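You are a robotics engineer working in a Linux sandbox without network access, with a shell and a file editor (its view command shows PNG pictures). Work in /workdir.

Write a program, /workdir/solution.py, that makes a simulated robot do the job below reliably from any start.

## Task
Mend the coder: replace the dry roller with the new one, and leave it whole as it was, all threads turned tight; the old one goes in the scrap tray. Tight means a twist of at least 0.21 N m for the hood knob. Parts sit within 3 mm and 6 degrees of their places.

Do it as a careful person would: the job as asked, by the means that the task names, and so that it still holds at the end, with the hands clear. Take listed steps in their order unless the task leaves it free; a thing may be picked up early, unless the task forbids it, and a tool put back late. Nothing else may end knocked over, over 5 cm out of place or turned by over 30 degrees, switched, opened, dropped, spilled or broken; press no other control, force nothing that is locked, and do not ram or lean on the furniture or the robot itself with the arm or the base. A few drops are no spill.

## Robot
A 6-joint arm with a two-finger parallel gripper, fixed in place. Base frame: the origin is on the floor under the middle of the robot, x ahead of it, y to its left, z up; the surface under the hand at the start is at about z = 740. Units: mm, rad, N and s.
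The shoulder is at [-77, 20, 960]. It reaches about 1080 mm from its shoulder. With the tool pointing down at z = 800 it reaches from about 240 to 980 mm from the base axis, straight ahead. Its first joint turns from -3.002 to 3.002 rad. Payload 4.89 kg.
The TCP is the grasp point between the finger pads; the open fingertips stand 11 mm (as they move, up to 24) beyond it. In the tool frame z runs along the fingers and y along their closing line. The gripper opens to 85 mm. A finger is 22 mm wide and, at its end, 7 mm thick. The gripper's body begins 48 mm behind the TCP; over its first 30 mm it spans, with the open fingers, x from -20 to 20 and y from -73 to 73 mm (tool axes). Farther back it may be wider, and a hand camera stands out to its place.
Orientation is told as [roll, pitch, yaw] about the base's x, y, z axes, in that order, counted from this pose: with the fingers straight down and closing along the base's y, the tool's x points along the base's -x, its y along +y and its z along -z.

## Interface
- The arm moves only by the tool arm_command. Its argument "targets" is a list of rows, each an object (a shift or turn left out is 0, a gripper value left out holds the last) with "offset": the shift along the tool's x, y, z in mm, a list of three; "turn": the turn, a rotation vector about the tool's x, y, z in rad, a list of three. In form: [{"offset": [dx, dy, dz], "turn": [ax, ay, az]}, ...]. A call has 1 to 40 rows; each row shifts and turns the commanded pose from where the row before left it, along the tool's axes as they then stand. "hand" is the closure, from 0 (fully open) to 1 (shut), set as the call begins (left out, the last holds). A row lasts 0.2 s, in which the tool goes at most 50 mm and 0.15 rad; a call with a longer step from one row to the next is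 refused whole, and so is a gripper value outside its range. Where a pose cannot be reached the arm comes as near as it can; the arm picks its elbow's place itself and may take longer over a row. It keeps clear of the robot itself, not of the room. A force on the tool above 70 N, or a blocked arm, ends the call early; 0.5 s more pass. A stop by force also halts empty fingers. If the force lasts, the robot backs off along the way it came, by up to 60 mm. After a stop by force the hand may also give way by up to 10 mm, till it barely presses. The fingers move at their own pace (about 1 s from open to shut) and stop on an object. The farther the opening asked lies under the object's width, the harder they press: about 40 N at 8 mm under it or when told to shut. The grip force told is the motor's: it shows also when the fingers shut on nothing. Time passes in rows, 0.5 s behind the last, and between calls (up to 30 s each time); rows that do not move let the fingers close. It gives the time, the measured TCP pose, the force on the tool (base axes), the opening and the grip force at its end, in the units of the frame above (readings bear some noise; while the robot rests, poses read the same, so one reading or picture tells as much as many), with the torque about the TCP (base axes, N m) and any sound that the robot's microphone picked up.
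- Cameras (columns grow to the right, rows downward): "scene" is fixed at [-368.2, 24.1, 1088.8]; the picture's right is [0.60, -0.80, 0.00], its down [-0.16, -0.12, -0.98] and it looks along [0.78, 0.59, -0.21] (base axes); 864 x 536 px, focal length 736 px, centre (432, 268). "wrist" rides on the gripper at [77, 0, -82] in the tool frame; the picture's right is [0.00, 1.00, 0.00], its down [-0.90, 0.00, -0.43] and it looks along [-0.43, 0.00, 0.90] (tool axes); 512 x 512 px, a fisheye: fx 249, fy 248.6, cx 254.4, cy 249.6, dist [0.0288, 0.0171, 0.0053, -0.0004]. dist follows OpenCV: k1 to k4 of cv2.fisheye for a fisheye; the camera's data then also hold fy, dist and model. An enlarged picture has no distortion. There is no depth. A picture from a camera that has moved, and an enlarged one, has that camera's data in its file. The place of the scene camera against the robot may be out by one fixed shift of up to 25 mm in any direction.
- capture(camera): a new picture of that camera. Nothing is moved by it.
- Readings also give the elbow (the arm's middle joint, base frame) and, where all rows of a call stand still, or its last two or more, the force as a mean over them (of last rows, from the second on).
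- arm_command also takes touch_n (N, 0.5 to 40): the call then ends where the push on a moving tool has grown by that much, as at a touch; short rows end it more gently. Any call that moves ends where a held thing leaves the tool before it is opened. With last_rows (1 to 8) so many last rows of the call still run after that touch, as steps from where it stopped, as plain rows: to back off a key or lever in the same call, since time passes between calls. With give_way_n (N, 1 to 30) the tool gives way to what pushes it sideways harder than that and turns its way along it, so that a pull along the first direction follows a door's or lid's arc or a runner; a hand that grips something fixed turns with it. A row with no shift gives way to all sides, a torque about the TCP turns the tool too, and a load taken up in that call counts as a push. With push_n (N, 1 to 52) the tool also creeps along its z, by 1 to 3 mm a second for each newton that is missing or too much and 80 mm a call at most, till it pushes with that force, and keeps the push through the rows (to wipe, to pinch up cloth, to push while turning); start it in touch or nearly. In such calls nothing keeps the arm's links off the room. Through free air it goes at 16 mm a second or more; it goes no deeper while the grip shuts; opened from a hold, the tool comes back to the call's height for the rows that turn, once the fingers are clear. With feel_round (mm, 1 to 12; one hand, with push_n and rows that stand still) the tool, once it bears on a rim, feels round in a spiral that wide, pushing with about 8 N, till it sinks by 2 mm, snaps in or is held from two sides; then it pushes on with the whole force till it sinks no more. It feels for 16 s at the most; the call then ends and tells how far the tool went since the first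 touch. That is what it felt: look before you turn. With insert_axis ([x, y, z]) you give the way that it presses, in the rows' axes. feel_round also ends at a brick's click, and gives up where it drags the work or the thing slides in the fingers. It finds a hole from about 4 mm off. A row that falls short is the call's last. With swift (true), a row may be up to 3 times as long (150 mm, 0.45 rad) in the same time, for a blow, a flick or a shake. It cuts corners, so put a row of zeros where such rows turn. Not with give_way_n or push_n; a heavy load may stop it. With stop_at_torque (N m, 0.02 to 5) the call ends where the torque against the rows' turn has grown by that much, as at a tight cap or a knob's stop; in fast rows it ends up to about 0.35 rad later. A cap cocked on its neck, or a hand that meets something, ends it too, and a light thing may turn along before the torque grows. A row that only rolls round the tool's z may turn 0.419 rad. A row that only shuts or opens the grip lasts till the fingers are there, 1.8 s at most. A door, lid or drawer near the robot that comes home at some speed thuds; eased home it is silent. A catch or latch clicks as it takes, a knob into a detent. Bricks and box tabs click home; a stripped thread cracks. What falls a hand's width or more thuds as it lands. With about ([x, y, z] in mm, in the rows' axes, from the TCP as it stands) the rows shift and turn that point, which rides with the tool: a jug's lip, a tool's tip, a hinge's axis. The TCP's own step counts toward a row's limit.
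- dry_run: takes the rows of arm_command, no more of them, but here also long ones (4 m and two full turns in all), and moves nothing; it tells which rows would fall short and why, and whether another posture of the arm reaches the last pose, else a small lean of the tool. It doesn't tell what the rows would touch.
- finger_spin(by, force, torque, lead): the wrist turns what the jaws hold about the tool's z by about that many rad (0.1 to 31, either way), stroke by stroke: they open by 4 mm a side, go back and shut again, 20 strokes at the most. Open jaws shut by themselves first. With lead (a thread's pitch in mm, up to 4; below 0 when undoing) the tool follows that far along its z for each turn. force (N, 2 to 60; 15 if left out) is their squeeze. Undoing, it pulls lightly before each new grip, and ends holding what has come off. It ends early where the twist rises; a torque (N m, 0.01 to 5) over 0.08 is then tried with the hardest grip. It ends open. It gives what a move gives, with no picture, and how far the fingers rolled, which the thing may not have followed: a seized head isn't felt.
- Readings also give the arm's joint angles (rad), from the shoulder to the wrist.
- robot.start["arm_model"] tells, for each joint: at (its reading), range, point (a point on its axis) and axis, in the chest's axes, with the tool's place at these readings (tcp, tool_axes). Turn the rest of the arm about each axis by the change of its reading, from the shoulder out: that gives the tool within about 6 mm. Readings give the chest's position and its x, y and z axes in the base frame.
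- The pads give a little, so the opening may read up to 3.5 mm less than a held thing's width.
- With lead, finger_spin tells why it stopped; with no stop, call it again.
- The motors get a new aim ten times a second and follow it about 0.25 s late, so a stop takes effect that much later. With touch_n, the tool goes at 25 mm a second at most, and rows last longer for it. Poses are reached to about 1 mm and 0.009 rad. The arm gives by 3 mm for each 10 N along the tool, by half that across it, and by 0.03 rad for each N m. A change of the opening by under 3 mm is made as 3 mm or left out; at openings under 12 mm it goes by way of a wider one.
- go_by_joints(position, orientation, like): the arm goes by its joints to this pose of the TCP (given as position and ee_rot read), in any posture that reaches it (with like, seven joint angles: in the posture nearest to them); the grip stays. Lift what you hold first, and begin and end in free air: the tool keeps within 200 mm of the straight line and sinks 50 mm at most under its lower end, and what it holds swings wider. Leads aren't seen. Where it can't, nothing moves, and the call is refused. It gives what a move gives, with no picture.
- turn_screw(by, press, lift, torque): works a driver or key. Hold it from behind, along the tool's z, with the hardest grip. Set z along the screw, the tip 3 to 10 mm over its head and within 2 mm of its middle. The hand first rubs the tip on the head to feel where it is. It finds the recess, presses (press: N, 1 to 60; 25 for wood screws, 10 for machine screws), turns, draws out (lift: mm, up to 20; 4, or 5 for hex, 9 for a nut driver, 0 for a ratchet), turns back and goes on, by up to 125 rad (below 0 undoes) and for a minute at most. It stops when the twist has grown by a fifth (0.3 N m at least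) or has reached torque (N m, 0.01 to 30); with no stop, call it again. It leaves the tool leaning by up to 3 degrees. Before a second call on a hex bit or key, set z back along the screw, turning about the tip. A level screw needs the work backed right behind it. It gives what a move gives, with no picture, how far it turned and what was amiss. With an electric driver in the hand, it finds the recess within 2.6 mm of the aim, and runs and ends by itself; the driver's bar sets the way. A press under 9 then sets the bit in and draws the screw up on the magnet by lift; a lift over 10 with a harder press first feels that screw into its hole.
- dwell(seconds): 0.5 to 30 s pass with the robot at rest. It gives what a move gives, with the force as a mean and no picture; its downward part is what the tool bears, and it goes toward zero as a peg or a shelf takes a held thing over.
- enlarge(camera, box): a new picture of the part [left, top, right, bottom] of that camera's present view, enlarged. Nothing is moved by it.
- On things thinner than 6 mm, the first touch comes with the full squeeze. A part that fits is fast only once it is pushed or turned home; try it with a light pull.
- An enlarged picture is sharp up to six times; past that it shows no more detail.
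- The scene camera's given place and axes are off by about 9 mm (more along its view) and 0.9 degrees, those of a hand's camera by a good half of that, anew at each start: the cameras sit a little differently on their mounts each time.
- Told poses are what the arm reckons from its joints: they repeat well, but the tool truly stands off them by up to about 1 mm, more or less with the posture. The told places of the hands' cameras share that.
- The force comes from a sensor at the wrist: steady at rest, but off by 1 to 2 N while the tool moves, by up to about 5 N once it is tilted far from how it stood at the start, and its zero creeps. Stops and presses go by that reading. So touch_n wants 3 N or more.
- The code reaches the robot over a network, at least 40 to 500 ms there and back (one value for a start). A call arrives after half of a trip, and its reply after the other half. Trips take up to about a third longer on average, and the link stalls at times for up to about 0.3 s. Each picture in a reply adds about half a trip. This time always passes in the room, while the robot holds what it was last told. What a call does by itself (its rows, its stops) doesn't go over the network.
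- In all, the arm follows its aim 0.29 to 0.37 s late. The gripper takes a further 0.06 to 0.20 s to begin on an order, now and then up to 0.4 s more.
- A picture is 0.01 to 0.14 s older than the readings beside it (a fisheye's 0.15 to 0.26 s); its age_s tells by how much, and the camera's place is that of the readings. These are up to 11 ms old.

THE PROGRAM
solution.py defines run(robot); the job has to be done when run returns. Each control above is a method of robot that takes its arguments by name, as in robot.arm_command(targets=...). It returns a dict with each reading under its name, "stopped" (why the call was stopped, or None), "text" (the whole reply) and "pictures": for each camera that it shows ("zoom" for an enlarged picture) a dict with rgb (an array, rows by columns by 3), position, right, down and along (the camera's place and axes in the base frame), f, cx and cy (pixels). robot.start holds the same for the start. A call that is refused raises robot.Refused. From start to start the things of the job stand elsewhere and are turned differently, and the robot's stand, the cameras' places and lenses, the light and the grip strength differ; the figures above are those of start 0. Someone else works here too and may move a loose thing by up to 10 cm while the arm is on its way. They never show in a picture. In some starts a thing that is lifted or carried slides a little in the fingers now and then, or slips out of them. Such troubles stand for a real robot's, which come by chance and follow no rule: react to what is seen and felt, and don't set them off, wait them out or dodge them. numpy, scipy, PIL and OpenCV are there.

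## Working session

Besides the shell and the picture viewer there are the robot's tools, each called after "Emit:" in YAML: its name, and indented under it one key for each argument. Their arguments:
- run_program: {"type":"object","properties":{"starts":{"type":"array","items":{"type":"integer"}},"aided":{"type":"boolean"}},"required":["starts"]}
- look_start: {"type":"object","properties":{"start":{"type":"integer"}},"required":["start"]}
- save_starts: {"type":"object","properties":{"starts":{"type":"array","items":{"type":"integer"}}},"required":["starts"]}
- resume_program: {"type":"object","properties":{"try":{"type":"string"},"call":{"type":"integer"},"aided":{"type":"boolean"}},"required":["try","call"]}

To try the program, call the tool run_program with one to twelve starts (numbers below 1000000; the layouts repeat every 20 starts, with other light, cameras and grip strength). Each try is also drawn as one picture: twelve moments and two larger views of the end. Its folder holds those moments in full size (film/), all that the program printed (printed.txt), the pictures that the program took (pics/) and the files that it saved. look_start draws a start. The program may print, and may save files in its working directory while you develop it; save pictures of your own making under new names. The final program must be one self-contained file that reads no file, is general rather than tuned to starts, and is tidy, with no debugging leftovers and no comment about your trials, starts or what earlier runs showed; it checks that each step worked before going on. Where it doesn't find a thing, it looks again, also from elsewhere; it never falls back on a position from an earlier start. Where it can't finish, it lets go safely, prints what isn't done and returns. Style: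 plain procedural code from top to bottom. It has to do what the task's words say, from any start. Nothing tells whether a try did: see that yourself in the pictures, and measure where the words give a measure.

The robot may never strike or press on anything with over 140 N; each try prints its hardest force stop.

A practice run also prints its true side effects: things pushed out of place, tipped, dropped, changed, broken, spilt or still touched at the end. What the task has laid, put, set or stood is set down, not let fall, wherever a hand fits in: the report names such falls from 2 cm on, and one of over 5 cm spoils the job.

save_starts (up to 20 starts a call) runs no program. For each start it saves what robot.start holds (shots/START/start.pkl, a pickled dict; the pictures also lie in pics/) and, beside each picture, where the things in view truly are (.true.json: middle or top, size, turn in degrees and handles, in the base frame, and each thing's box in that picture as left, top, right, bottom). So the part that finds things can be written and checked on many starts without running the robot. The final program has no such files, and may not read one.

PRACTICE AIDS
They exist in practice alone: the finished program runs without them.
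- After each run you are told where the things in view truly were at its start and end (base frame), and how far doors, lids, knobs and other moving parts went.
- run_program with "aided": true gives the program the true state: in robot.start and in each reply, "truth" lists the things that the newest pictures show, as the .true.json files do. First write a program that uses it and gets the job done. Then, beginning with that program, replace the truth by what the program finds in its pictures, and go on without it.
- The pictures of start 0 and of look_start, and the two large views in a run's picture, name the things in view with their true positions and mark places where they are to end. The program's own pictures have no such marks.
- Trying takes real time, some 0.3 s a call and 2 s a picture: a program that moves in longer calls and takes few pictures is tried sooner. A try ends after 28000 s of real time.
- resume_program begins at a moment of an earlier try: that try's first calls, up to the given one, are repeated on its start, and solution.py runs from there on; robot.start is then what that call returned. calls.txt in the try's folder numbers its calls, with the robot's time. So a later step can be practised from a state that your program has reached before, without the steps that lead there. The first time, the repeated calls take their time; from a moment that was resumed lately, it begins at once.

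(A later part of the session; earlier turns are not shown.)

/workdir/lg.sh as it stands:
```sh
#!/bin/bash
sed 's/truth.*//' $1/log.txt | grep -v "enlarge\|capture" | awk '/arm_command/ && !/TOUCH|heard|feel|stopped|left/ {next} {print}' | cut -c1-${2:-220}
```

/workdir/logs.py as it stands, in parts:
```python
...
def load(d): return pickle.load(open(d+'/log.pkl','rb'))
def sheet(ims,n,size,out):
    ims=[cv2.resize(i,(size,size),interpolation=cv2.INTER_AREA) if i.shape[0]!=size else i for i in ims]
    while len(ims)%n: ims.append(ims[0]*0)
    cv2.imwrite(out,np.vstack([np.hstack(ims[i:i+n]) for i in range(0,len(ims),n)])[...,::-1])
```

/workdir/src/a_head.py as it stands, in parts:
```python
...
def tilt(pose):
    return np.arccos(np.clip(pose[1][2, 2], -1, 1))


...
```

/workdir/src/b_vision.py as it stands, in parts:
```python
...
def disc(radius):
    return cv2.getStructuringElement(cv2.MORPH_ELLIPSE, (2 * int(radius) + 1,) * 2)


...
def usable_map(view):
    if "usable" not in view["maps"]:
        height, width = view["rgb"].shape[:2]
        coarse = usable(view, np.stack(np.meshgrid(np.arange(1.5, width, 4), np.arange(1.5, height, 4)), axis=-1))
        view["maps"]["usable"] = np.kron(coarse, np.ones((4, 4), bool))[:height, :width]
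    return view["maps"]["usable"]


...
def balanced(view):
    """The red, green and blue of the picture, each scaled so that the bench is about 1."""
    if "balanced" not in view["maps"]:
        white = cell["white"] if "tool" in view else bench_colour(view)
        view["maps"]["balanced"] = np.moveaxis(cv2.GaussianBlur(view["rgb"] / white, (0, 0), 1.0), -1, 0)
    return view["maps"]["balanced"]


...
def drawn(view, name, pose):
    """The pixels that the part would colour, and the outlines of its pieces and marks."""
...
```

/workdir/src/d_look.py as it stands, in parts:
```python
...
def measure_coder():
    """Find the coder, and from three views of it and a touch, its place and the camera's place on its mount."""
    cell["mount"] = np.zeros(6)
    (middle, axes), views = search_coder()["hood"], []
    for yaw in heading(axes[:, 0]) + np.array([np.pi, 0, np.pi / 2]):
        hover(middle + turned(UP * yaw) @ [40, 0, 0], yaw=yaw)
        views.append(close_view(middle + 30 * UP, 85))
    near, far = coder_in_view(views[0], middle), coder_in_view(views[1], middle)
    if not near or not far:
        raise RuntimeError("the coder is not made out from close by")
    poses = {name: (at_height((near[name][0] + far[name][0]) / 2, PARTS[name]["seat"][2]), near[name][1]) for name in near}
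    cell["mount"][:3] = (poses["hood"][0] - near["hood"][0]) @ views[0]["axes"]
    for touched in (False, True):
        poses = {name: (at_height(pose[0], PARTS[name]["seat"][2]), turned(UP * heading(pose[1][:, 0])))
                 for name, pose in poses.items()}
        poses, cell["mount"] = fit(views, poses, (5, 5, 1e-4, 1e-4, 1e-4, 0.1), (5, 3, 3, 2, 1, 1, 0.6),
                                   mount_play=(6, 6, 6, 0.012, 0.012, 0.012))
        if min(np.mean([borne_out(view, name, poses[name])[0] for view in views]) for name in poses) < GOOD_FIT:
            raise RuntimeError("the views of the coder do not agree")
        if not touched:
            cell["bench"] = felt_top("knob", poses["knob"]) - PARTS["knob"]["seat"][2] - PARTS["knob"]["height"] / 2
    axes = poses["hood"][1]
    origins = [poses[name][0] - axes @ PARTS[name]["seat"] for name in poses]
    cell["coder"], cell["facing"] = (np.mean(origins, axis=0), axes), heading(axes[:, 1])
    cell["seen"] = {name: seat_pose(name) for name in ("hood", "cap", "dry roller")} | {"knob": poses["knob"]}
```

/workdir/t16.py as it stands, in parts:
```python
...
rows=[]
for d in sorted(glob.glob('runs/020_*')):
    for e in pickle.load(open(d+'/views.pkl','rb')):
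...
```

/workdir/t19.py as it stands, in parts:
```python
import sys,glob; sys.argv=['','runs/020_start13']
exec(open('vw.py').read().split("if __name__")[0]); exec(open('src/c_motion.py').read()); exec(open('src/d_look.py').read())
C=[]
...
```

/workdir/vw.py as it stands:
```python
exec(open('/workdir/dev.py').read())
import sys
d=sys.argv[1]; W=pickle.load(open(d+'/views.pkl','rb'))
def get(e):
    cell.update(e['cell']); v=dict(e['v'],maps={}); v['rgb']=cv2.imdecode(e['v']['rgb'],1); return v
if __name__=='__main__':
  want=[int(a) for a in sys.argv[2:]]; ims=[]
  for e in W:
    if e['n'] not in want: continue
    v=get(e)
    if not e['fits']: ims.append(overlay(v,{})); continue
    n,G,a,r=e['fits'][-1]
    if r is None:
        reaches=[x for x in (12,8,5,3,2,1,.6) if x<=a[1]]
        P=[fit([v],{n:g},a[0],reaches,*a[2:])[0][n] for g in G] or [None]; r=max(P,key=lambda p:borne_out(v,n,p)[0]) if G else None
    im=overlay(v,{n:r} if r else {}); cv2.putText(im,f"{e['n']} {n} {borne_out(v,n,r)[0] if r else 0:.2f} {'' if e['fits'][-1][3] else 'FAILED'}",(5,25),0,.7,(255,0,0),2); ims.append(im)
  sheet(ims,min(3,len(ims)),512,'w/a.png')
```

```bash
cd /workdir && ./lg.sh runs/022_start28 200 | awk '/take_off hood/{p=1} /take_off cap/{p=0} /put_on hood/{p=1} p' | head -150
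```

```text
take_off hood
locate hood
   fit 54 hood 1 from [385.8 719.3 805.9][0. 0. 0.] -> [386. 720. 806.][ 0. -0. -0.] 0.95 0.0s
take hood [386. 720. 806.][ 0. -0. -0.]
   choose_grip -> [0.00,0]
   fit 57 hood 1 from [386. 720. 806.][ 0. -0. -0.] -> [385.9 719.5 806. ][ 0.1 -0.  -0. ] 0.84 0.1s
   fit 59 hood 1 from [385.9 719.5 806. ][ 0.1 -0.  -0. ] -> [385.7 719.4 806. ][ 0. -0. -0.] 0.84 0.0s
   fit 61 hood 1 from [385.7 719.4 806. ][ 0. -0. -0.] -> [385.2 719.2 806. ][-0.1 -0.  -0. ] 0.78 0.0s
park
   fit 68 hood 1 from [385.6 718.9 900.6][89.5 -0.1  0.2] -> [385.8 718.3 901.6][-78.9   1.2 168.6] 0.92 0.0s
   hold True [ 1.5 -0.2 23.3] lean 0.0
lower_onto [648.   618.8  739.92] 0 1.31
   fit 72 hood 1 from [647.8 618.7 902.7][-115.     1.3 -169.8] -> [647.4 618.3 902.9][-114.2    1.4 -170.7] 0.94 0.0s
   hold True [ 2.   0.1 23.1] lean 0.0
   fit 74 hood 1 from [647.7 619.  796.2][-114.2    1.4 -170.7] -> [648.1 619.4 797. ][-111.9    1.8 -173. ] 0.89 0.1s
   hold True [ 1.6 -0.2 22.3] lean 1.7
      75 arm_command {'touch_n': 4} t 297.6 [648.4, 621.1, 806.9] [0.0, 0.009, 1.313] F [0.3, 0.1, 1.5] T [0.0, 0.07, 0.01] w 55.9 j7 -0.656 ['stopped in row 3: TOUCH']
!! lower_onto something is in the way of the hood
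!! park something is in the way of the hood
!! take_off something is in the way of the hood
      77 arm_command {} t 299.4 [648.0, 618.7, 924.9] [-0.002, 0.016, 1.312] F [1.1, -0.5, -0.8] T [0.05, 0.17, 0.01] w 48.1 j7 -0.656 ['stopped in row 6: the held thing left the tool; the commanded p
take_off hood
locate hood
   fit 80 hood 1 from [647.8 616.8 902.6][75.1 -0.8 -0.1] -> None  0.0s
   fit 80 hood 1 from [647.8 616.8 902.6][75.1 -0.8 -0.1] -> None  0.0s
   fit 80 hood 1 from [647.8 616.8 902.6][75.1 -0.8 -0.1] -> None  0.0s
   patches -> [[706.0, 600.0, 782.0]]
   fit 82 hood 16 from [700.2 597.6 767.9][ 0. 90. 90.] -> [700.6 597.5 767.9][ 4.7 90.  90. ] 0.93 0.5s
   fit 85 hood 1 from [700.6 597.5 767.9][ 4.7 90.  90. ] -> [699.7 597.4 767.8][ 4.7 90.  90. ] 1.00 0.1s
put_on hood
locate hood
   fit 222 hood 1 from [699.7 597.4 767.8][ 4.7 90.  90. ] -> [698.8 598.3 767.9][ 4.7 90.  90. ] 1.00 0.0s
take hood [698.8 598.3 767.9][ 4.7 90.  90. ]
   choose_grip -> [1.65,-0.55]
   fit 227 hood 1 from [698.8 598.3 767.9][ 4.7 90.  90. ] -> [698.5 597.5 767.9][ 5.1 90.  90. ] 0.86 0.0s
   fit 229 hood 1 from [698.8 598.3 767.9][ 4.7 90.  90. ] -> None  0.1s
   fit 229 hood 1 from [698.8 598.3 767.9][ 4.7 90.  90. ] -> None  0.1s
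   fit 229 hood 1 from [698.8 598.3 767.9][ 4.7 90.  90. ] -> None  0.0s
!! take the hood does not lie as it did
!! put_on the hood does not lie as it did
put_on hood
locate hood
   fit 234 hood 1 from [698.8 598.3 767.9][ 4.7 90.  90. ] -> [698.3 598.1 768. ][ 4.9 89.9 90. ] 1.00 0.0s
take hood [698.3 598.1 768. ][ 4.9 89.9 90. ]
      236 dry_run short
      237 dry_run short
   choose_grip -> [4.80,0]
   fit 241 hood 1 from [698.3 598.1 768. ][ 4.9 89.9 90. ] -> [699.1 597.  768. ][ 4.8 89.9 90. ] 1.00 0.0s
   fit 243 hood 1 from [699.1 597.  768. ][ 4.8 89.9 90. ] -> [698.7 597.4 768.1][ 4.7 89.9 90. ] 0.86 0.1s
   fit 245 hood 1 from [698.7 597.4 768.1][ 4.7 89.9 90. ] -> [699.  597.7 768.2][ 4.7 89.9 90. ] 0.89 0.0s
seat hood
   fit 250 hood 1 from [698.8 597.3 900.3][ 5.  90.4 89.8] -> [699.1 597.5 901.4][ 4.9 90.4 89.2] 1.00 0.0s
   hold True [ 0.1 -0.  23.4] lean 90.8
!! seating_pose the hood needs a new grip
!! seat the hood needs a new grip
!! put_on the hood needs a new grip
park
   fit 253 hood 1 from [386.3 719.1 901.4][-180.    90.1   89.2] -> [386.4 719.5 893.8][-179.6   90.1   87.6] 0.92 0.0s
   hold True [-0.2 -0.2 31. ] lean 92.5
      255 dry_run short
      256 dry_run short
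      257 dry_run short
      258 dry_run short
      259 dry_run short
      260 dry_run short
lower_onto [610.3  618.4  739.92] 0 3.14
   fit 263 hood 1 from [610.8 618.7 907.5][-90.1  89.9 144.6] -> [608.5 619.3 905.5][-89.5  89.  144.1] 0.77 0.0s
   hold True [-3.1 -0.7 30.1] lean 93.0
   fit 265 hood 1 from [609.7 618.8 826.3][-90.1  89.9 144.1] -> [609.7 619.  826.3][-89.6  89.2 143.8] 0.76 0.1s
   hold True [-3.2 -1.  30.2] lean 93.3
      266 arm_command {'touch_n': 4} t 552.3 [586.7, 617.9, 822.8] [0.004, 0.998, -3.14] F [3.1, 0.9, 2.8] T [-0.09, 0.48, -0.16] w 59.5 j7 -2.546 ['stopped in row 4: TOUCH']
put_on hood
locate hood
   fit 272 hood 1 from [610.3 618.8 801.7][-90.1  89.9 143.9] -> None  0.0s
   fit 272 hood 1 from [610.3 618.8 801.7][-90.1  89.9 143.9] -> None  0.0s
   fit 272 hood 1 from [610.3 618.8 801.7][-90.1  89.9 143.9] -> None  0.0s
   patches -> [[630.0, 635.0, 782.0]]
   fit 274 hood 16 from [623.9 629.8 769.9][-170.  180.    0.] -> [625.8 631.3 768. ][-75.6  90.   90. ] 0.98 0.4s
take hood [625.8 631.3 768. ][-75.6  90.   90. ]
   choose_grip -> [0.25,-0.55]
   fit 279 hood 1 from [625.8 631.3 768. ][-75.6  90.   90. ] -> [624.7 631.6 768.1][-75.6  90.   90. ] 0.84 0.0s
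   fit 281 hood 1 from [625.8 631.3 768. ][-75.6  90.   90. ] -> [624.7 631.1 768.1][-75.5  90.   90. ] 0.88 0.0s
   fit 283 hood 1 from [625.8 631.3 768. ][-75.6  90.   90. ] -> None  0.0s
   fit 283 hood 1 from [625.8 631.3 768. ][-75.6  90.   90. ] -> None  0.0s
   fit 283 hood 1 from [625.8 631.3 768. ][-75.6  90.   90. ] -> None  0.0s
!! take the hood does not lie as it did
!! put_on the hood does not lie as it did
put_on hood
locate hood
   fit 288 hood 1 from [625.8 631.3 768. ][-75.6  90.   90. ] -> [624.1 630.6 768. ][-75.9  90.   90. ] 0.99 0.0s
take hood [624.1 630.6 768. ][-75.9  90.   90. ]
      290 dry_run short
      291 dry_run short
   choose_grip -> [3.39,0]
   fit 295 hood 1 from [624.1 630.6 768. ][-75.9  90.   90. ] -> [624.6 630.5 768. ][-76.  90.  90.] 0.87 0.0s
   fit 297 hood 1 from [624.6 630.5 768. ][-76.  90.  90.] -> [624.9 630.9 768.1][-76.  90.  90.] 0.89 0.0s
   fit 299 hood 1 from [624.9 630.9 768.1][-76.  90.  90.] -> [625.2 630.7 768.1][-75.8  90.   90. ] 0.89 0.0s
      303 arm_command {} t 599.2 [624.4, 630.3, 900.8] [-0.003, 0.003, -2.892] F [0.8, 0.0, -0.9] T [-0.03, 0.12, -0.01] w 52.0 j7 -2.71 ['stopped in row 5: the held thing left the tool; the commanded
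!! take the hood slipped out of the fingers
!! put_on the hood slipped out of the fingers
put_on hood
locate hood
   fit 308 hood 1 from [624.7 630.5 876.2][-75.7  90.2  90.2] -> None  0.0s
   fit 308 hood 1 from [624.7 630.5 876.2][-75.7  90.2  90.2] -> None  0.0s
   fit 308 hood 1 from [624.7 630.5 876.2][-75.7  90.2  90.2] -> None  0.0s
   patches -> [[603.0, 651.0, 782.0]]
   fit 310 hood 16 from [598.5 652.4 767.9][-80.  90. -90.] -> [599.8 650.7 768. ][-76.5  90.  -90. ] 1.00 0.4s
   fit 313 hood 1 from [599.8 650.7 768. ][-76.5  90.  -90. ] -> [600.1 650.4 768. ][-76.6  90.  -90. ] 0.99 0.0s
take hood [600.1 650.4 768. ][-76.6  90.  -90. ]
      315 dry_run short
   choose_grip -> [0.23,-0.55]
   fit 319 hood 1 from [600.1 650.4 768. ][-76.6  90.  -90. ] -> [599.8 651.  768. ][-76.7  89.9 -90. ] 0.75 0.0s
   fit 321 hood 1 from [600.1 650.4 768. ][-76.6  90.  -90. ] -> None  0.0s
   fit 321 hood 1 from [600.1 650.4 768. ][-76.6  90.  -90. ] -> None  0.0s
   fit 321 hood 1 from [600.1 650.4 768. ][-76.6  90.  -90. ] -> None  0.0s
!! take the hood does not lie as it did
!! put_on the hood does not lie as it did
put_on hood
locate hood
   fit 326 hood 1 from [600.1 650.4 768. ][-76.6  90.  -90. ] -> [598.7 651.6 768. ][-76.4  90.  -90. ] 1.00 0.0s
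take hood [598.7 651.6 768. ][-76.4  90.  -90. ]
      328 dry_run short
      329 dry_run short
   choose_grip -> [-2.90,0]
   fit 333 hood 1 from [598.7 651.6 768. ][-76.4  90.  -90. ] -> [598.9 650.7 768. ][-76.6  90.  -90. ] 0.93 0.0s
   fit 335 hood 1 from [598.9 650.7 768. ][-76.6  90.  -90. ] -> [599.5 650.8 768.1][-76.5  90.  -90. ] 0.93 0.0s
   fit 337 hood 1 from [599.5 650.8 768.1][-76.5  90.  -90. ] -> [599.8 650.8 768.1][-76.6  90.  -90. ] 0.77 0.0s
seat hood
   fit 342 hood 1 from [599.2 650.  901. ][-76.3  89.8 -90. ] -> [599.  649.8 901.5][-76.3  89.8 -90.3] 0.93 0.0s
   hold True [-0.5  0.2 23. ] lean 90.3
!! seating_pose the hood needs a new grip
!! seat the hood needs a new grip
!! put_on the hood needs a new grip
park
   fit 345 hood 1 from [385.7 720.3 901.5][-180.    90.2  -90.6] -> [386.  719.9 902.2][180.   90.2 -90.9] 0.85 0.0s
   hold True [-0.2 -0.1 22.3] lean 90.7
      347 dry_run short
      348 dry_run short
      349 dry_run short
      350 dry_run short
      351 dry_run short
      352 dry_run short
lower_onto [609.7  617.9  739.92] 0 3.14
   fit 355 hood 1 from [610.  617.3 912.4][-90.   90.1 -33.4] -> [610.8 617.1 910. ][-89.9  90.  -34.9] 0.88 0.0s
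   hold True [-1.8  0.2 24.2] lean 92.2
   fit 357 hood 1 from [609.6 618.2 826.9][-90.   90.2 -34.9] -> [609.3 618.  827.2][-89.9  90.1 -35.3] 0.89 0.0s
   hold True [-1.7  0.3 23.8] lean 92.5
      358 arm_command {'touch_n': 4} t 661.0 [590.5, 618.2, 817.5] [-0.005, 1.0, 3.138] F [3.1, 1.0, 2.3] T [-0.12, 0.43, -0.16] w 59.5 j7 -2.55 ['stopped in row 5: TOUCH']
put_on hood
locate hood
```

View /workdir/runs/022_start28/film.png

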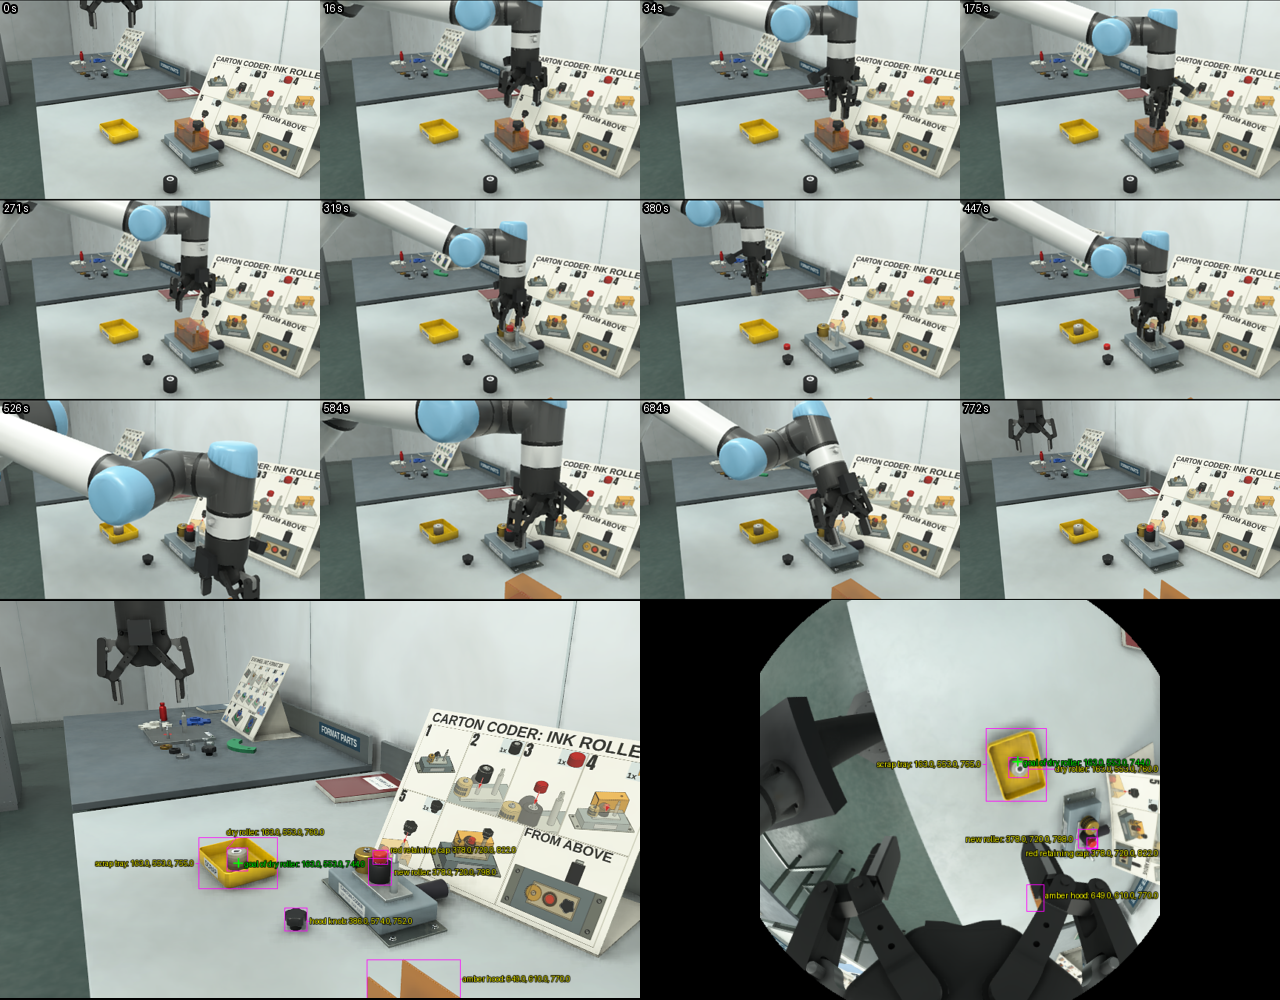

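```bash
cd /workdir && for s in 20 28 30 33; do echo "== $s"; grep -n -B7 "held thing left\|slipped" runs/022_start$s/log.txt | grep -v "^--" | sed "s/\[(\([^]]*\)\]/&/" | sed 's/truth.*amber hoo/ hood/' | cut -c1-230 | head -42; done
```

```text
== 20
90-      67 arm_command {} t 306.5 [385.2, 620.1, 924.6] [0.0, -0.003, 1.562] F [0.01, -0.72, -1.16] T [0.08, -0.02, 0.01] w 55.9 j7 -0.667 
91-      68 capture   hood', [385.0, 619.0, 880.0], 90.0, 0), ('hood knob', [383.0, 475.0, 752.0], -46.0, 0), ('dry rolle', [378.0, 620.0, 798.0], 0.0, 0), ('scrap tra', [65.0, 576.0, 755.0], 38.0, 0)]
92-   fit 68 hood 1 from [385.2 619.3 899.7][89.2 -0.3  0. ] -> None  0.0s
93-   fit 68 hood 13 from [385.2 619.3 899.7][89.2 -0.3  0. ] -> [385.7 619.4 880.3][-90.6   0.9 179.7] 0.85 0.3s
94-   hold True [ 0.8 -0.5 44.2] lean 0.0
95-      69 capture   hood', [385.0, 619.0, 880.0], 90.0, 0), ('hood knob', [383.0, 475.0, 752.0], -46.0, 0), ('dry rolle', [378.0, 620.0, 798.0], 0.0, 0), ('scrap tra', [65.0, 576.0, 755.0], 38.0, 0)]
96-lower_onto [236.2  473.5  740.02] 0 1.56
97:      71 arm_command {} t 311.5 [236.2, 474.6, 924.0] [-0.003, -0.005, 1.562] F [0.0, -0.2, -0.2] T [0.05, 0.0, 0.0] w 47.3 j7 -0.614 ['heard: thud', 'stopped in row 10: the held thing left the tool; the commanded pose is now t
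98:!! lower_onto the hood slipped out of the fingers
99:!! park the hood slipped out of the fingers
100:!! take_off the hood slipped out of the fingers
== 28
101-      74 capture   hood', [647.0, 621.0, 795.0], 75.0, 0), ('red retai', [378.0, 720.0, 822.0], 0.0, 0), ('hood knob', [386.0, 574.0, 752.0], -45.0, 0), ('dry rolle', [378.0, 720.0, 798.0], 0.0, 0)]
102-   fit 74 hood 1 from [647.7 619.  796.2][-114.2    1.4 -170.7] -> [648.1 619.4 797. ][-111.9    1.8 -173. ] 0.89 0.1s
103-   hold True [ 1.6 -0.2 22.3] lean 1.7
104-      75 arm_command {'touch_n': 4} t 297.6 [648.4, 621.1, 806.9] [0.0, 0.009, 1.313] F [0.3, 0.1, 1.5] T [0.0, 0.07, 0.01] w 55.9 j7 -0.656 ['stopped in row 3: TOUCH']
105-!! lower_onto something is in the way of the hood
106-!! park something is in the way of the hood
107-!! take_off something is in the way of the hood
108:      77 arm_command {} t 299.4 [648.0, 618.7, 924.9] [-0.002, 0.016, 1.312] F [1.1, -0.5, -0.8] T [0.05, 0.17, 0.01] w 48.1 j7 -0.656 ['stopped in row 6: the held thing left the tool; the commanded pose is now the measured on
431-      297 capture   hood', [623.0, 632.0, 768.0], 14.0, 90), ('red retai', [378.0, 720.0, 822.0], 82.0, 0), ('hood knob', [386.0, 574.0, 752.0], -45.0, 0)]
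432-   fit 297 hood 1 from [624.6 630.5 768. ][-76.  90.  90.] -> [624.9 630.9 768.1][-76.  90.  90.] 0.89 0.0s
433-      298 arm_command {'touch_n': 4} t 593.2 [625.1, 630.5, 792.4] [-0.002, 0.0, -2.892] F [0.87, -0.19, -0.02] T [-0.02, 0.1, 0.02] w 84.8 j7 -2.71 
434-      299 capture   hood', [623.0, 632.0, 768.0], 14.0, 90), ('red retai', [378.0, 720.0, 822.0], 82.0, 0), ('hood knob', [386.0, 574.0, 752.0], -45.0, 0)]
435-   fit 299 hood 1 from [624.9 630.9 768.1][-76.  90.  90.] -> [625.2 630.7 768.1][-75.8  90.   90. ] 0.89 0.0s
436-      300 arm_command {'hand': 0.39} t 595.6 [625.0, 630.5, 792.7] [-0.002, 0.0, -2.892] F [0.73, -0.05, 1.41] T [-0.01, 0.1, -0.01] w 59.5 j7 -2.71 
437-      301 arm_command {} t 597.7 [624.8, 630.2, 812.0] [-0.002, 0.0, -2.892] F [1.03, -0.18, -1.72] T [-0.01, 0.16, -0.02] w 59.5 j7 -2.71 
438:      303 arm_command {} t 599.2 [624.4, 630.3, 900.8] [-0.003, 0.003, -2.892] F [0.8, 0.0, -0.9] T [-0.03, 0.12, -0.01] w 52.0 j7 -2.71 ['stopped in row 5: the held thing left the tool; the commanded pose is now the measured 
439:!! take the hood slipped out of the fingers
440:!! put_on the hood slipped out of the fingers
571-      391 capture   hood', [649.0, 632.0, 768.0], 10.0, 90), ('red retai', [378.0, 720.0, 822.0], 82.0, 0), ('hood knob', [386.0, 574.0, 752.0], -45.0, 0)]
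572-   fit 391 hood 1 from [650.3 631.2 768.1][-79.6  90.   90. ] -> [650.8 631.5 768.2][-79.6  90.   90. ] 0.92 0.0s
573-      392 arm_command {'touch_n': 4} t 701.0 [651.2, 631.7, 791.9] [0.002, 0.0, -2.958] F [0.98, 0.24, -0.53] T [-0.08, 0.15, 0.01] w 84.5 j7 -2.662 
574-      393 capture   hood', [649.0, 632.0, 768.0], 10.0, 90), ('hood knob', [386.0, 574.0, 752.0], -45.0, 0)]
575-   fit 393 hood 1 from [650.8 631.5 768.2][-79.6  90.   90. ] -> [651.  630.9 768.3][-79.3  90.   90. ] 0.98 0.0s
576-      394 arm_command {'hand': 0.39} t 703.4 [651.0, 631.4, 792.2] [0.0, 0.0, -2.955] F [0.85, 0.19, 0.05] T [-0.08, 0.09, 0.0] w 60.1 j7 -2.665 
577-      395 arm_command {} t 705.5 [651.0, 631.6, 811.9] [-0.002, 0.0, -2.955] F [1.32, 0.1, -2.0] T [-0.06, 0.21, 0.0] w 60.1 j7 -2.665 
578:      397 arm_command {} t 707.2 [651.0, 631.7, 922.5] [-0.003, 0.003, -2.955] F [0.8, 0.5, -0.5] T [-0.1, 0.14, -0.01] w 52.8 j7 -2.665 ['stopped in row 5: the held thing left the tool; the commanded pose is now the measured 
579:!! take the hood slipped out of the fingers
580:!! put_on the hood slipped out of the fingers
== 30
234-   fit 164 new roller 1 from [ 764.9 -112.4  756.3][ 1.4 -0.  -0. ] -> [ 765.  -112.7  756.3][ 1.3 -0.  -0. ] 1.00 0.0s
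235-      165 arm_command {'touch_n': 4} t 441.6 [765.0, -112.6, 773.0] [-0.002, 0.0, 0.255] F [0.87, -0.43, -0.2] T [0.06, 0.14, 0.03] w 60.3 j7 -0.602 
236-      166 enlarge [166, 209, 337, 380]  hood', [569.0, -50.0, 770.0], 0.0, 0), ('red retai', [527.0, 240.0, 747.0], -45.0, 0), ('hood knob', [526.0, 130.0, 752.0], -45.0, 0)]
237-   fit 166 new roller 1 from [ 765.  -112.7  756.3][ 1.3 -0.  -0. ] -> None  0.0s
238-   fit 166 new roller 1 from [ 765.  -112.7  756.3][ 1.3 -0.  -0. ] -> [ 764.3 -112.6  757.9][-166.2    1.2  168.1] 0.86 0.0s
239-      167 arm_command {'hand': 0.67} t 444.4 [765.0, -112.6, 773.2] [-0.004, 0.0, 0.255] F [0.88, -0.46, -0.18] T [0.02, 0.18, 0.03] w 35.6 j7 -0.602 
240-      168 arm_command {} t 446.7 [764.8, -112.5, 793.7] [-0.004, 0.0, 0.255] F [0.45, -0.62, -0.9] T [0.07, 0.1, 0.03] w 35.6 j7 -0.602 
241:      170 arm_command {} t 448.8 [764.8, -112.7, 896.3] [0.002, 0.0, 0.254] F [0.4, -0.4, -0.5] T [0.07, 0.09, 0.02] w 28.1 j7 -0.604 ['stopped in row 5: the held thing left the tool; the commanded pose is now the measured one
242:!! take the new roller slipped out of the fingers
243:!! put_on the new roller slipped out of the fingers
== 33
89-park
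90-      67 arm_command {} t 284.6 [674.7, 272.1, 925.1] [0.003, 0.0, 0.78] F [-0.36, 0.53, -0.62] T [-0.05, -0.03, -0.01] w 55.9 j7 -0.565 
91-      68 capture   hood', [674.0, 272.0, 900.0], 45.0, 0), ('hood knob', [542.0, 204.0, 752.0], -90.0, 0), ('scrap tra', [462.0, 382.0, 755.0], -42.0, 0)]
92-   fit 68 hood 1 from [674.3 271.8 900.7][45.2  0.1  0.2] -> [673.6 271.3 901.5][45.5 -0.2  0.2] 0.81 0.0s
93-   hold True [ 1.3  0.1 23.6] lean 0.0
94-      69 capture   hood', [674.0, 272.0, 900.0], 45.0, 0), ('hood knob', [542.0, 204.0, 752.0], -90.0, 0), ('scrap tra', [462.0, 382.0, 755.0], -42.0, 0)]
95-lower_onto [665.9   73.4  740.12] 0 0.78
96:      71 arm_command {} t 287.6 [666.4, 73.8, 925.5] [0.003, 0.0, 0.78] F [-0.44, 0.42, -0.22] T [-0.14, -0.07, -0.01] w 45.5 j7 -0.881 ['heard: thud', 'stopped in row 10: the held thing left the tool; the commanded pose is now
97:!! lower_onto the hood slipped out of the fingers
98:!! park the hood slipped out of the fingers
99:!! take_off the hood slipped out of the fingers
```

```bash
cd /workdir && ./lg.sh runs/022_start20 170 | awk '/put_on hood/{p=1} /put_on knob/{p=0} p' | grep -v "dry_run" | head -120; ./lg.sh runs/022_start28 170 | tail -32 | head -24; python vw.py runs/022_start28 229 283 321 402 404 406
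```

```text
put_on hood
locate hood
   fit 219 hood 1 from [142.3 450.5 768. ][ 98.  90. -90.] -> [143.  450.3 768. ][ 98.   89.9 -90. ] 1.00 0.0s
take hood [143.  450.3 768. ][ 98.   89.9 -90. ]
   choose_grip -> [3.28,-0.55]
   fit 224 hood 1 from [143.  450.3 768. ][ 98.   89.9 -90. ] -> [141.9 450.5 768.1][ 98.  90. -90.] 1.00 0.0s
   fit 226 hood 1 from [143.  450.3 768. ][ 98.   89.9 -90. ] -> [142.  450.3 768.2][ 98.   89.9 -90. ] 1.00 0.0s
   fit 228 hood 1 from [143.  450.3 768. ][ 98.   89.9 -90. ] -> [142.1 450.7 768.1][ 97.7  89.9 -90. ] 0.98 0.1s
seat hood
   fit 233 hood 1 from [142.8 450.2 897.6][ 97.9  90.1 -90. ] -> [142.1 450.4 898.3][ 98.1  90.  -89.8] 0.97 0.0s
   hold True [-1.2 -0.7 32. ] lean 58.7
!! seating_pose the hood needs a new grip
!! seat the hood needs a new grip
!! put_on the hood needs a new grip
park
   fit 236 hood 1 from [384.9 621.5 894. ][  -0.2   89.9 -121.1] -> [384.4 621.6 893.6][   0.    89.9 -121. ] 1.00 0.1s
   hold True [-1.3 -0.2 32.4] lean 58.9
lower_onto [601.7  517.4  740.02] 0 1.82
   fit 244 hood 1 from [601.6 517.5 906.7][  14.5   89.8 -178.1] -> None  0.1s
   fit 244 hood 13 from [601.6 517.5 906.7][  14.5   89.8 -178.1] -> [600.1 524.  899.7][  14.2   89.4 -157.9] 1.00 0.3s
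   hold True [-10.7  -0.4  30.7] lean 79.2
   fit 246 hood 1 from [601.8 517.  827.3][  14.5   89.9 -158. ] -> [602.2 517.1 827.3][  14.2   89.5 -158. ] 1.00 0.1s
   hold True [-10.7  -0.8  30.7] lean 79.2
      247 arm_command {'touch_n': 4} t 595.5 [596.6, 536.2, 828.7] [-0.005, 0.997, 1.819] F [-0.3, 1.3, 2.4] T [0.09, -0.02, 0.1] w 59.7 j7 -0.691 ['stopped in row 5: TOU
put_on hood
locate hood
   fit 253 hood 1 from [602.4 517.1 802.5][  14.5   89.8 -158. ] -> None  0.1s
   fit 253 hood 1 from [602.4 517.1 802.5][  14.5   89.8 -158. ] -> None  0.0s
   fit 253 hood 1 from [602.4 517.1 802.5][  14.5   89.8 -158. ] -> None  0.0s
   patches -> [[565.0, 570.0, 782.0]]
   fit 255 hood 16 from [547.9 569.4 770. ][-170.  180.    0.] -> None  0.4s
   fit 255 hood 16 from [547.9 569.4 770. ][-170.  180.    0.] -> None  0.4s
   patches -> [[633.0, 544.0, 782.0]]
   fit 259 hood 16 from [599.6 537.2 796. ][-80.  90. 180.] -> [595.8 536.9 796. ][  13.7   90.  -180. ] 0.94 0.4s
   fit 262 hood 1 from [595.8 536.9 796. ][  13.7   90.  -180. ] -> [595.6 538.9 796.1][ 13.7  89.9 180. ] 0.99 0.1s
take hood [595.6 538.9 796.1][ 13.7  89.9 180. ]
   choose_grip -> [3.38,-0.30]
   fit 268 hood 1 from [595.6 538.9 796.1][ 13.7  89.9 180. ] -> [595.  538.6 796.2][ 13.7  89.9 179.9] 0.97 0.0s
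   fit 270 hood 1 from [595.  538.6 796.2][ 13.7  89.9 179.9] -> [595.3 538.8 796.3][ 13.6  89.9 179.9] 0.98 0.0s
   fit 272 hood 1 from [595.3 538.8 796.3][ 13.6  89.9 179.9] -> [595.1 539.2 796.3][ 13.2  90.  179.9] 0.96 0.0s
seat hood
   fit 277 hood 1 from [595.6 539.9 871.1][ 13.5  90.  179.9] -> [595.9 539.5 871.5][ 13.6  89.7 179.9] 0.94 0.1s
   hold True [ 0.2 -0.7 55.6] lean 72.6
!! seating_pose the hood needs a new grip
!! seat the hood needs a new grip
!! put_on the hood needs a new grip
park
!! park the arm stopped short (None)
park
!! park the arm stopped short (None)
park
   fit 284 hood 1 from [383.8 619.8 869.7][-90.3  72.8 179.4] -> None  0.0s
   fit 284 hood 13 from [383.8 619.8 869.7][-90.3  72.8 179.4] -> [383.1 616.7 887.3][-81.7  49.  179.2] 0.66 0.2s
   hold True [ 3.4  0.1 38. ] lean 48.4
lower_onto [601.6  517.3  740.02] 0 1.82
   fit 292 hood 1 from [601.9 517.2 902.8][110.2   0.3  -0.3] -> None  0.0s
   fit 292 hood 13 from [601.9 517.2 902.8][110.2   0.3  -0.3] -> None  0.2s
   hold False [ 3.4  0.1 38. ] lean 48.4
   fit 294 hood 1 from [601.7 516.2 795.3][109.7   0.3   0.1] -> None  0.0s
   fit 294 hood 13 from [601.7 516.2 795.3][109.7   0.3   0.1] -> None  0.3s
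   hold False [ 3.4  0.1 38. ] lean 48.4
      295 arm_command {'touch_n': 4} t 662.0 [594.4, 546.2, 793.1] [0.005, 0.85, 1.822] F [0.1, 0.8, 2.2] T [0.05, 0.01, 0.09] w 57.1 j7 -0.799 ['stopped in row 5: TOUCH'
put_on hood
locate hood
!! locate the arm stopped short (None)
!! put_on the arm stopped short (None)
put_on hood
locate hood
   fit 303 hood 1 from [601.7 516.3 770. ][109.6  -0.   -0. ] -> None  0.0s
   fit 303 hood 1 from [601.7 516.3 770. ][109.6  -0.   -0. ] -> None  0.0s
   fit 303 hood 1 from [601.7 516.3 770. ][109.6  -0.   -0. ] -> [603.9 517.3 770. ][107.9   0.   -0. ] 0.57 0.0s
take hood [603.9 517.3 770. ][107.9   0.   -0. ]
   choose_grip -> [5.03,0]
   fit 308 hood 1 from [603.9 517.3 770. ][107.9   0.   -0. ] -> None  0.0s
   fit 308 hood 1 from [603.9 517.3 770. ][107.9   0.   -0. ] -> None  0.0s
   fit 308 hood 1 from [603.9 517.3 770. ][107.9   0.   -0. ] -> None  0.0s
!! take the hood does not lie as it did
!! put_on the hood does not lie as it did
put_on hood
locate hood
   fit 313 hood 1 from [603.9 517.3 770. ][107.9   0.   -0. ] -> None  0.0s
   fit 313 hood 1 from [603.9 517.3 770. ][107.9   0.   -0. ] -> None  0.0s
   fit 313 hood 1 from [603.9 517.3 770. ][107.9   0.   -0. ] -> None  0.0s
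   patches -> [[607.0, 498.0, 782.0]]
   fit 315 hood 16 from [609.7 494.3 770. ][110.   0.   0.] -> [611.2 494.4 770.1][107.9  -0.   -0. ] 0.98 0.4s
   fit 318 hood 1 from [611.2 494.4 770.1][107.9  -0.   -0. ] -> [611.  494.8 770.2][108.   -0.   -0.1] 0.98 0.0s
take hood [611.  494.8 770.2][108.   -0.   -0.1]
   choose_grip -> [1.88,0]
   fit 323 hood 1 from [611.  494.8 770.2][108.   -0.   -0.1] -> [611.4 494.3 770.2][108.   -0.   -0.1] 0.99 0.0s
   fit 325 hood 1 from [611.4 494.3 770.2][108.   -0.   -0.1] -> [611.4 494.2 770.1][107.9  -0.1  -0.1] 0.96 0.0s
   fit 327 hood 1 from [611.4 494.2 770.1][107.9  -0.1  -0.1] -> [611.3 494.6 770.2][108.   -0.   -0.1] 0.83 0.0s
seat hood
   fit 332 hood 1 from [610.7 495.  900.1][107.8  -0.    0. ] -> [611.3 494.5 901.2][108.3  -0.6   0. ] 0.90 0.0s
   hold True [-0.2 -0.2 23.3] lean 0.0
   seating_pose -> [[384.55 620.37 829.36],[-0.01,0.00]]
   fit 335 hood 1 from [384.3 620.  886.1][-0.5 -0.6 -0.2] -> [384.7 620.  885.6][-0.9 -0.4 -0.2] 0.80 0.0s
   hold True [-0.6 -0.2 23.8] lean 0.0
   seating_pose -> [[384.18 620.34 829.81],[-0.00,0.00]]
      337 arm_command {'touch_n': 5} t 732.8 [384.4, 620.0, 830.5] [0.002, 0.0, -0.004] F [0.6, -0.8, 1.3] T [0.07, 0.07, 0.03] w 55.9 j7 0.899 ['stopped in row 10: TOUCH
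   fit 343 hood 1 from [384.8 620.1 806. ][-0.5  0.   0. ] -> [384.8 620.  806. ][-0.6 -0.  -0. ] 0.96 0.0s
      345 arm_command {'touch_n': 4} t 746.1 [385.6, 619.9, 860.0] [0.002, 0.0, -0.004] F [0.3, -0.5, 1.0] T [0.09, 0.0, -0.01] w 0.0 j7 0.897 ['stopped in row 9: TOUCH']
   felt_top -> 836.32
      414 dry_run short
      415 dry_run short
      416 dry_run short
      417 dry_run short
      418 dry_run short
   patches -> []
   patches -> []
   patches -> []
   patches -> []
!! locate the hood is nowhere to be seen
!! put_on the hood is nowhere to be seen
put_on hood
locate hood
   patches -> [[702.0, 618.0, 782.0]]
   fit 434 hood 16 from [684.9 611.1 767.9][-80.  90.  90.] -> None  0.4s
   fit 434 hood 16 from [684.9 611.1 767.9][-80.  90.  90.] -> None  0.4s
   patches -> []
   patches -> []
   patches -> []
      444 dry_run short
      445 dry_run short
      446 dry_run short
      447 dry_run short
      448 dry_run short
```

View /workdir/w/a.png

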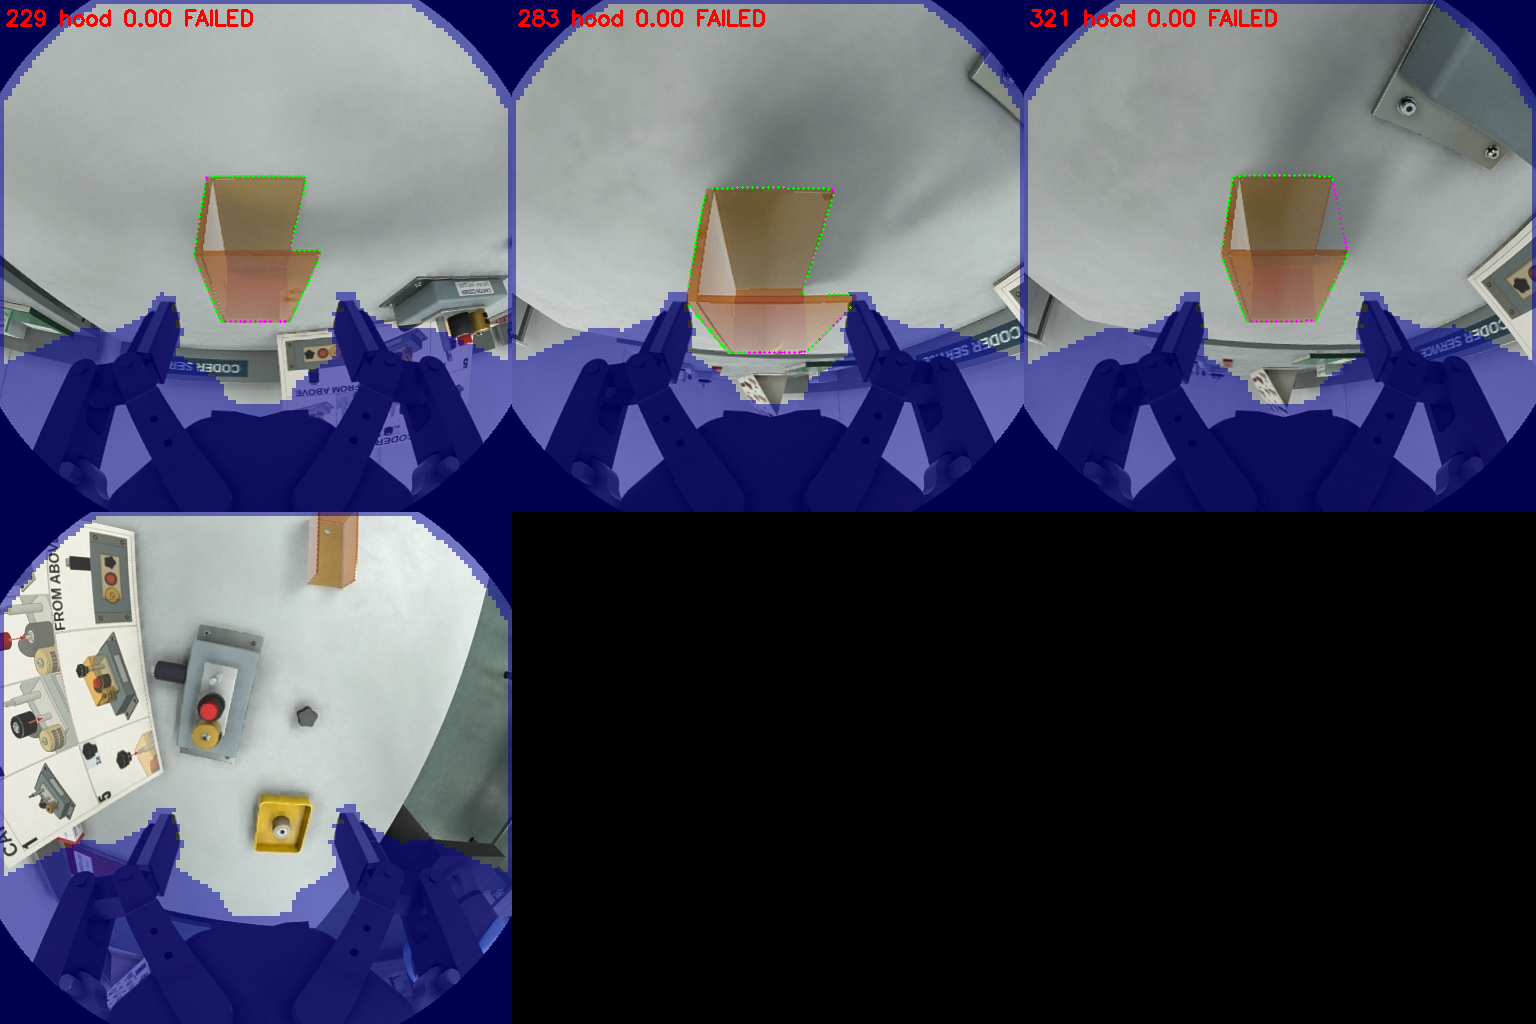

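```bash
cd /workdir && cat > t21.py <<'E'
import sys,glob; sys.argv=['','runs/020_start13']
exec(open('vw.py').read().split("if __name__")[0]); exec(open('src/c_motion.py').read()); exec(open('src/d_look.py').read())
import matplotlib; matplotlib.use('Agg')
E
python t21.py 2>&1 | tail -1
cat > t21.py <<'E'
import sys,glob; sys.argv=['','runs/020_start13']
exec(open('vw.py').read().split("if __name__")[0]); exec(open('src/c_motion.py').read()); exec(open('src/d_look.py').read())
H={n:np.zeros((120,120)) for n in ('hood','hood tilted','tray','cap','dry roller','all')}
for d in sorted(glob.glob('runs/022_*'))+sorted(glob.glob('runs/020_*')):
    for e in pickle.load(open(d+'/views.pkl','rb'))[::2]:
        for n,G,a,r in e['fits'][-1:]:
            if r is None and n=='hood' and d.endswith('28') and e['n'] in (229,283,321): r=G[0]
            if r is None or n not in H: continue
            v=get(e); R,Gn,B=balanced(v); w=(R-Gn)/(R+.05); y=(Gn-B)/(R+.05)
            m=cv2.erode(drawn(v,n,r)[0],disc(3))>0; m&=usable_map(v)
            if m.sum()<50: continue
            k=n+' tilted' if n=='hood' and tilt(r)>.5 else n
            H[k]+=np.histogram2d(y[m],w[m],120,[[-.2,1],[-.2,1]])[0]/m.sum()
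            m=usable_map(v)&~(drawn(v,n,r)[0]>0)
            H['all']+=np.histogram2d(y[m],w[m],120,[[-.2,1],[-.2,1]])[0]/m.sum()
ims=[]
for k,h in H.items():
    im=np.clip(np.log10(h/h.sum()+1e-9)+5.5,0,3.5)/3.5*255; im=cv2.applyColorMap(cv2.resize(im.astype(np.uint8),(480,480),interpolation=0),cv2.COLORMAP_VIRIDIS)[...,::-1].copy()
    for t in range(0,480,40): cv2.line(im,(t,0),(t,479),(90,90,90),1); cv2.line(im,(0,t),(479,t),(90,90,90),1)
    cv2.line(im,(80,0),(80,479),(255,255,255),1); cv2.line(im,(0,80),(479,80),(255,255,255),1)
    cv2.putText(im,k,(200,25),0,.7,(255,255,255),2); ims.append(im)
sheet(ims,3,480,'w/a.png')
E
python t21.py
```

```text
ModuleNotFoundError: No module named 'matplotlib'
```

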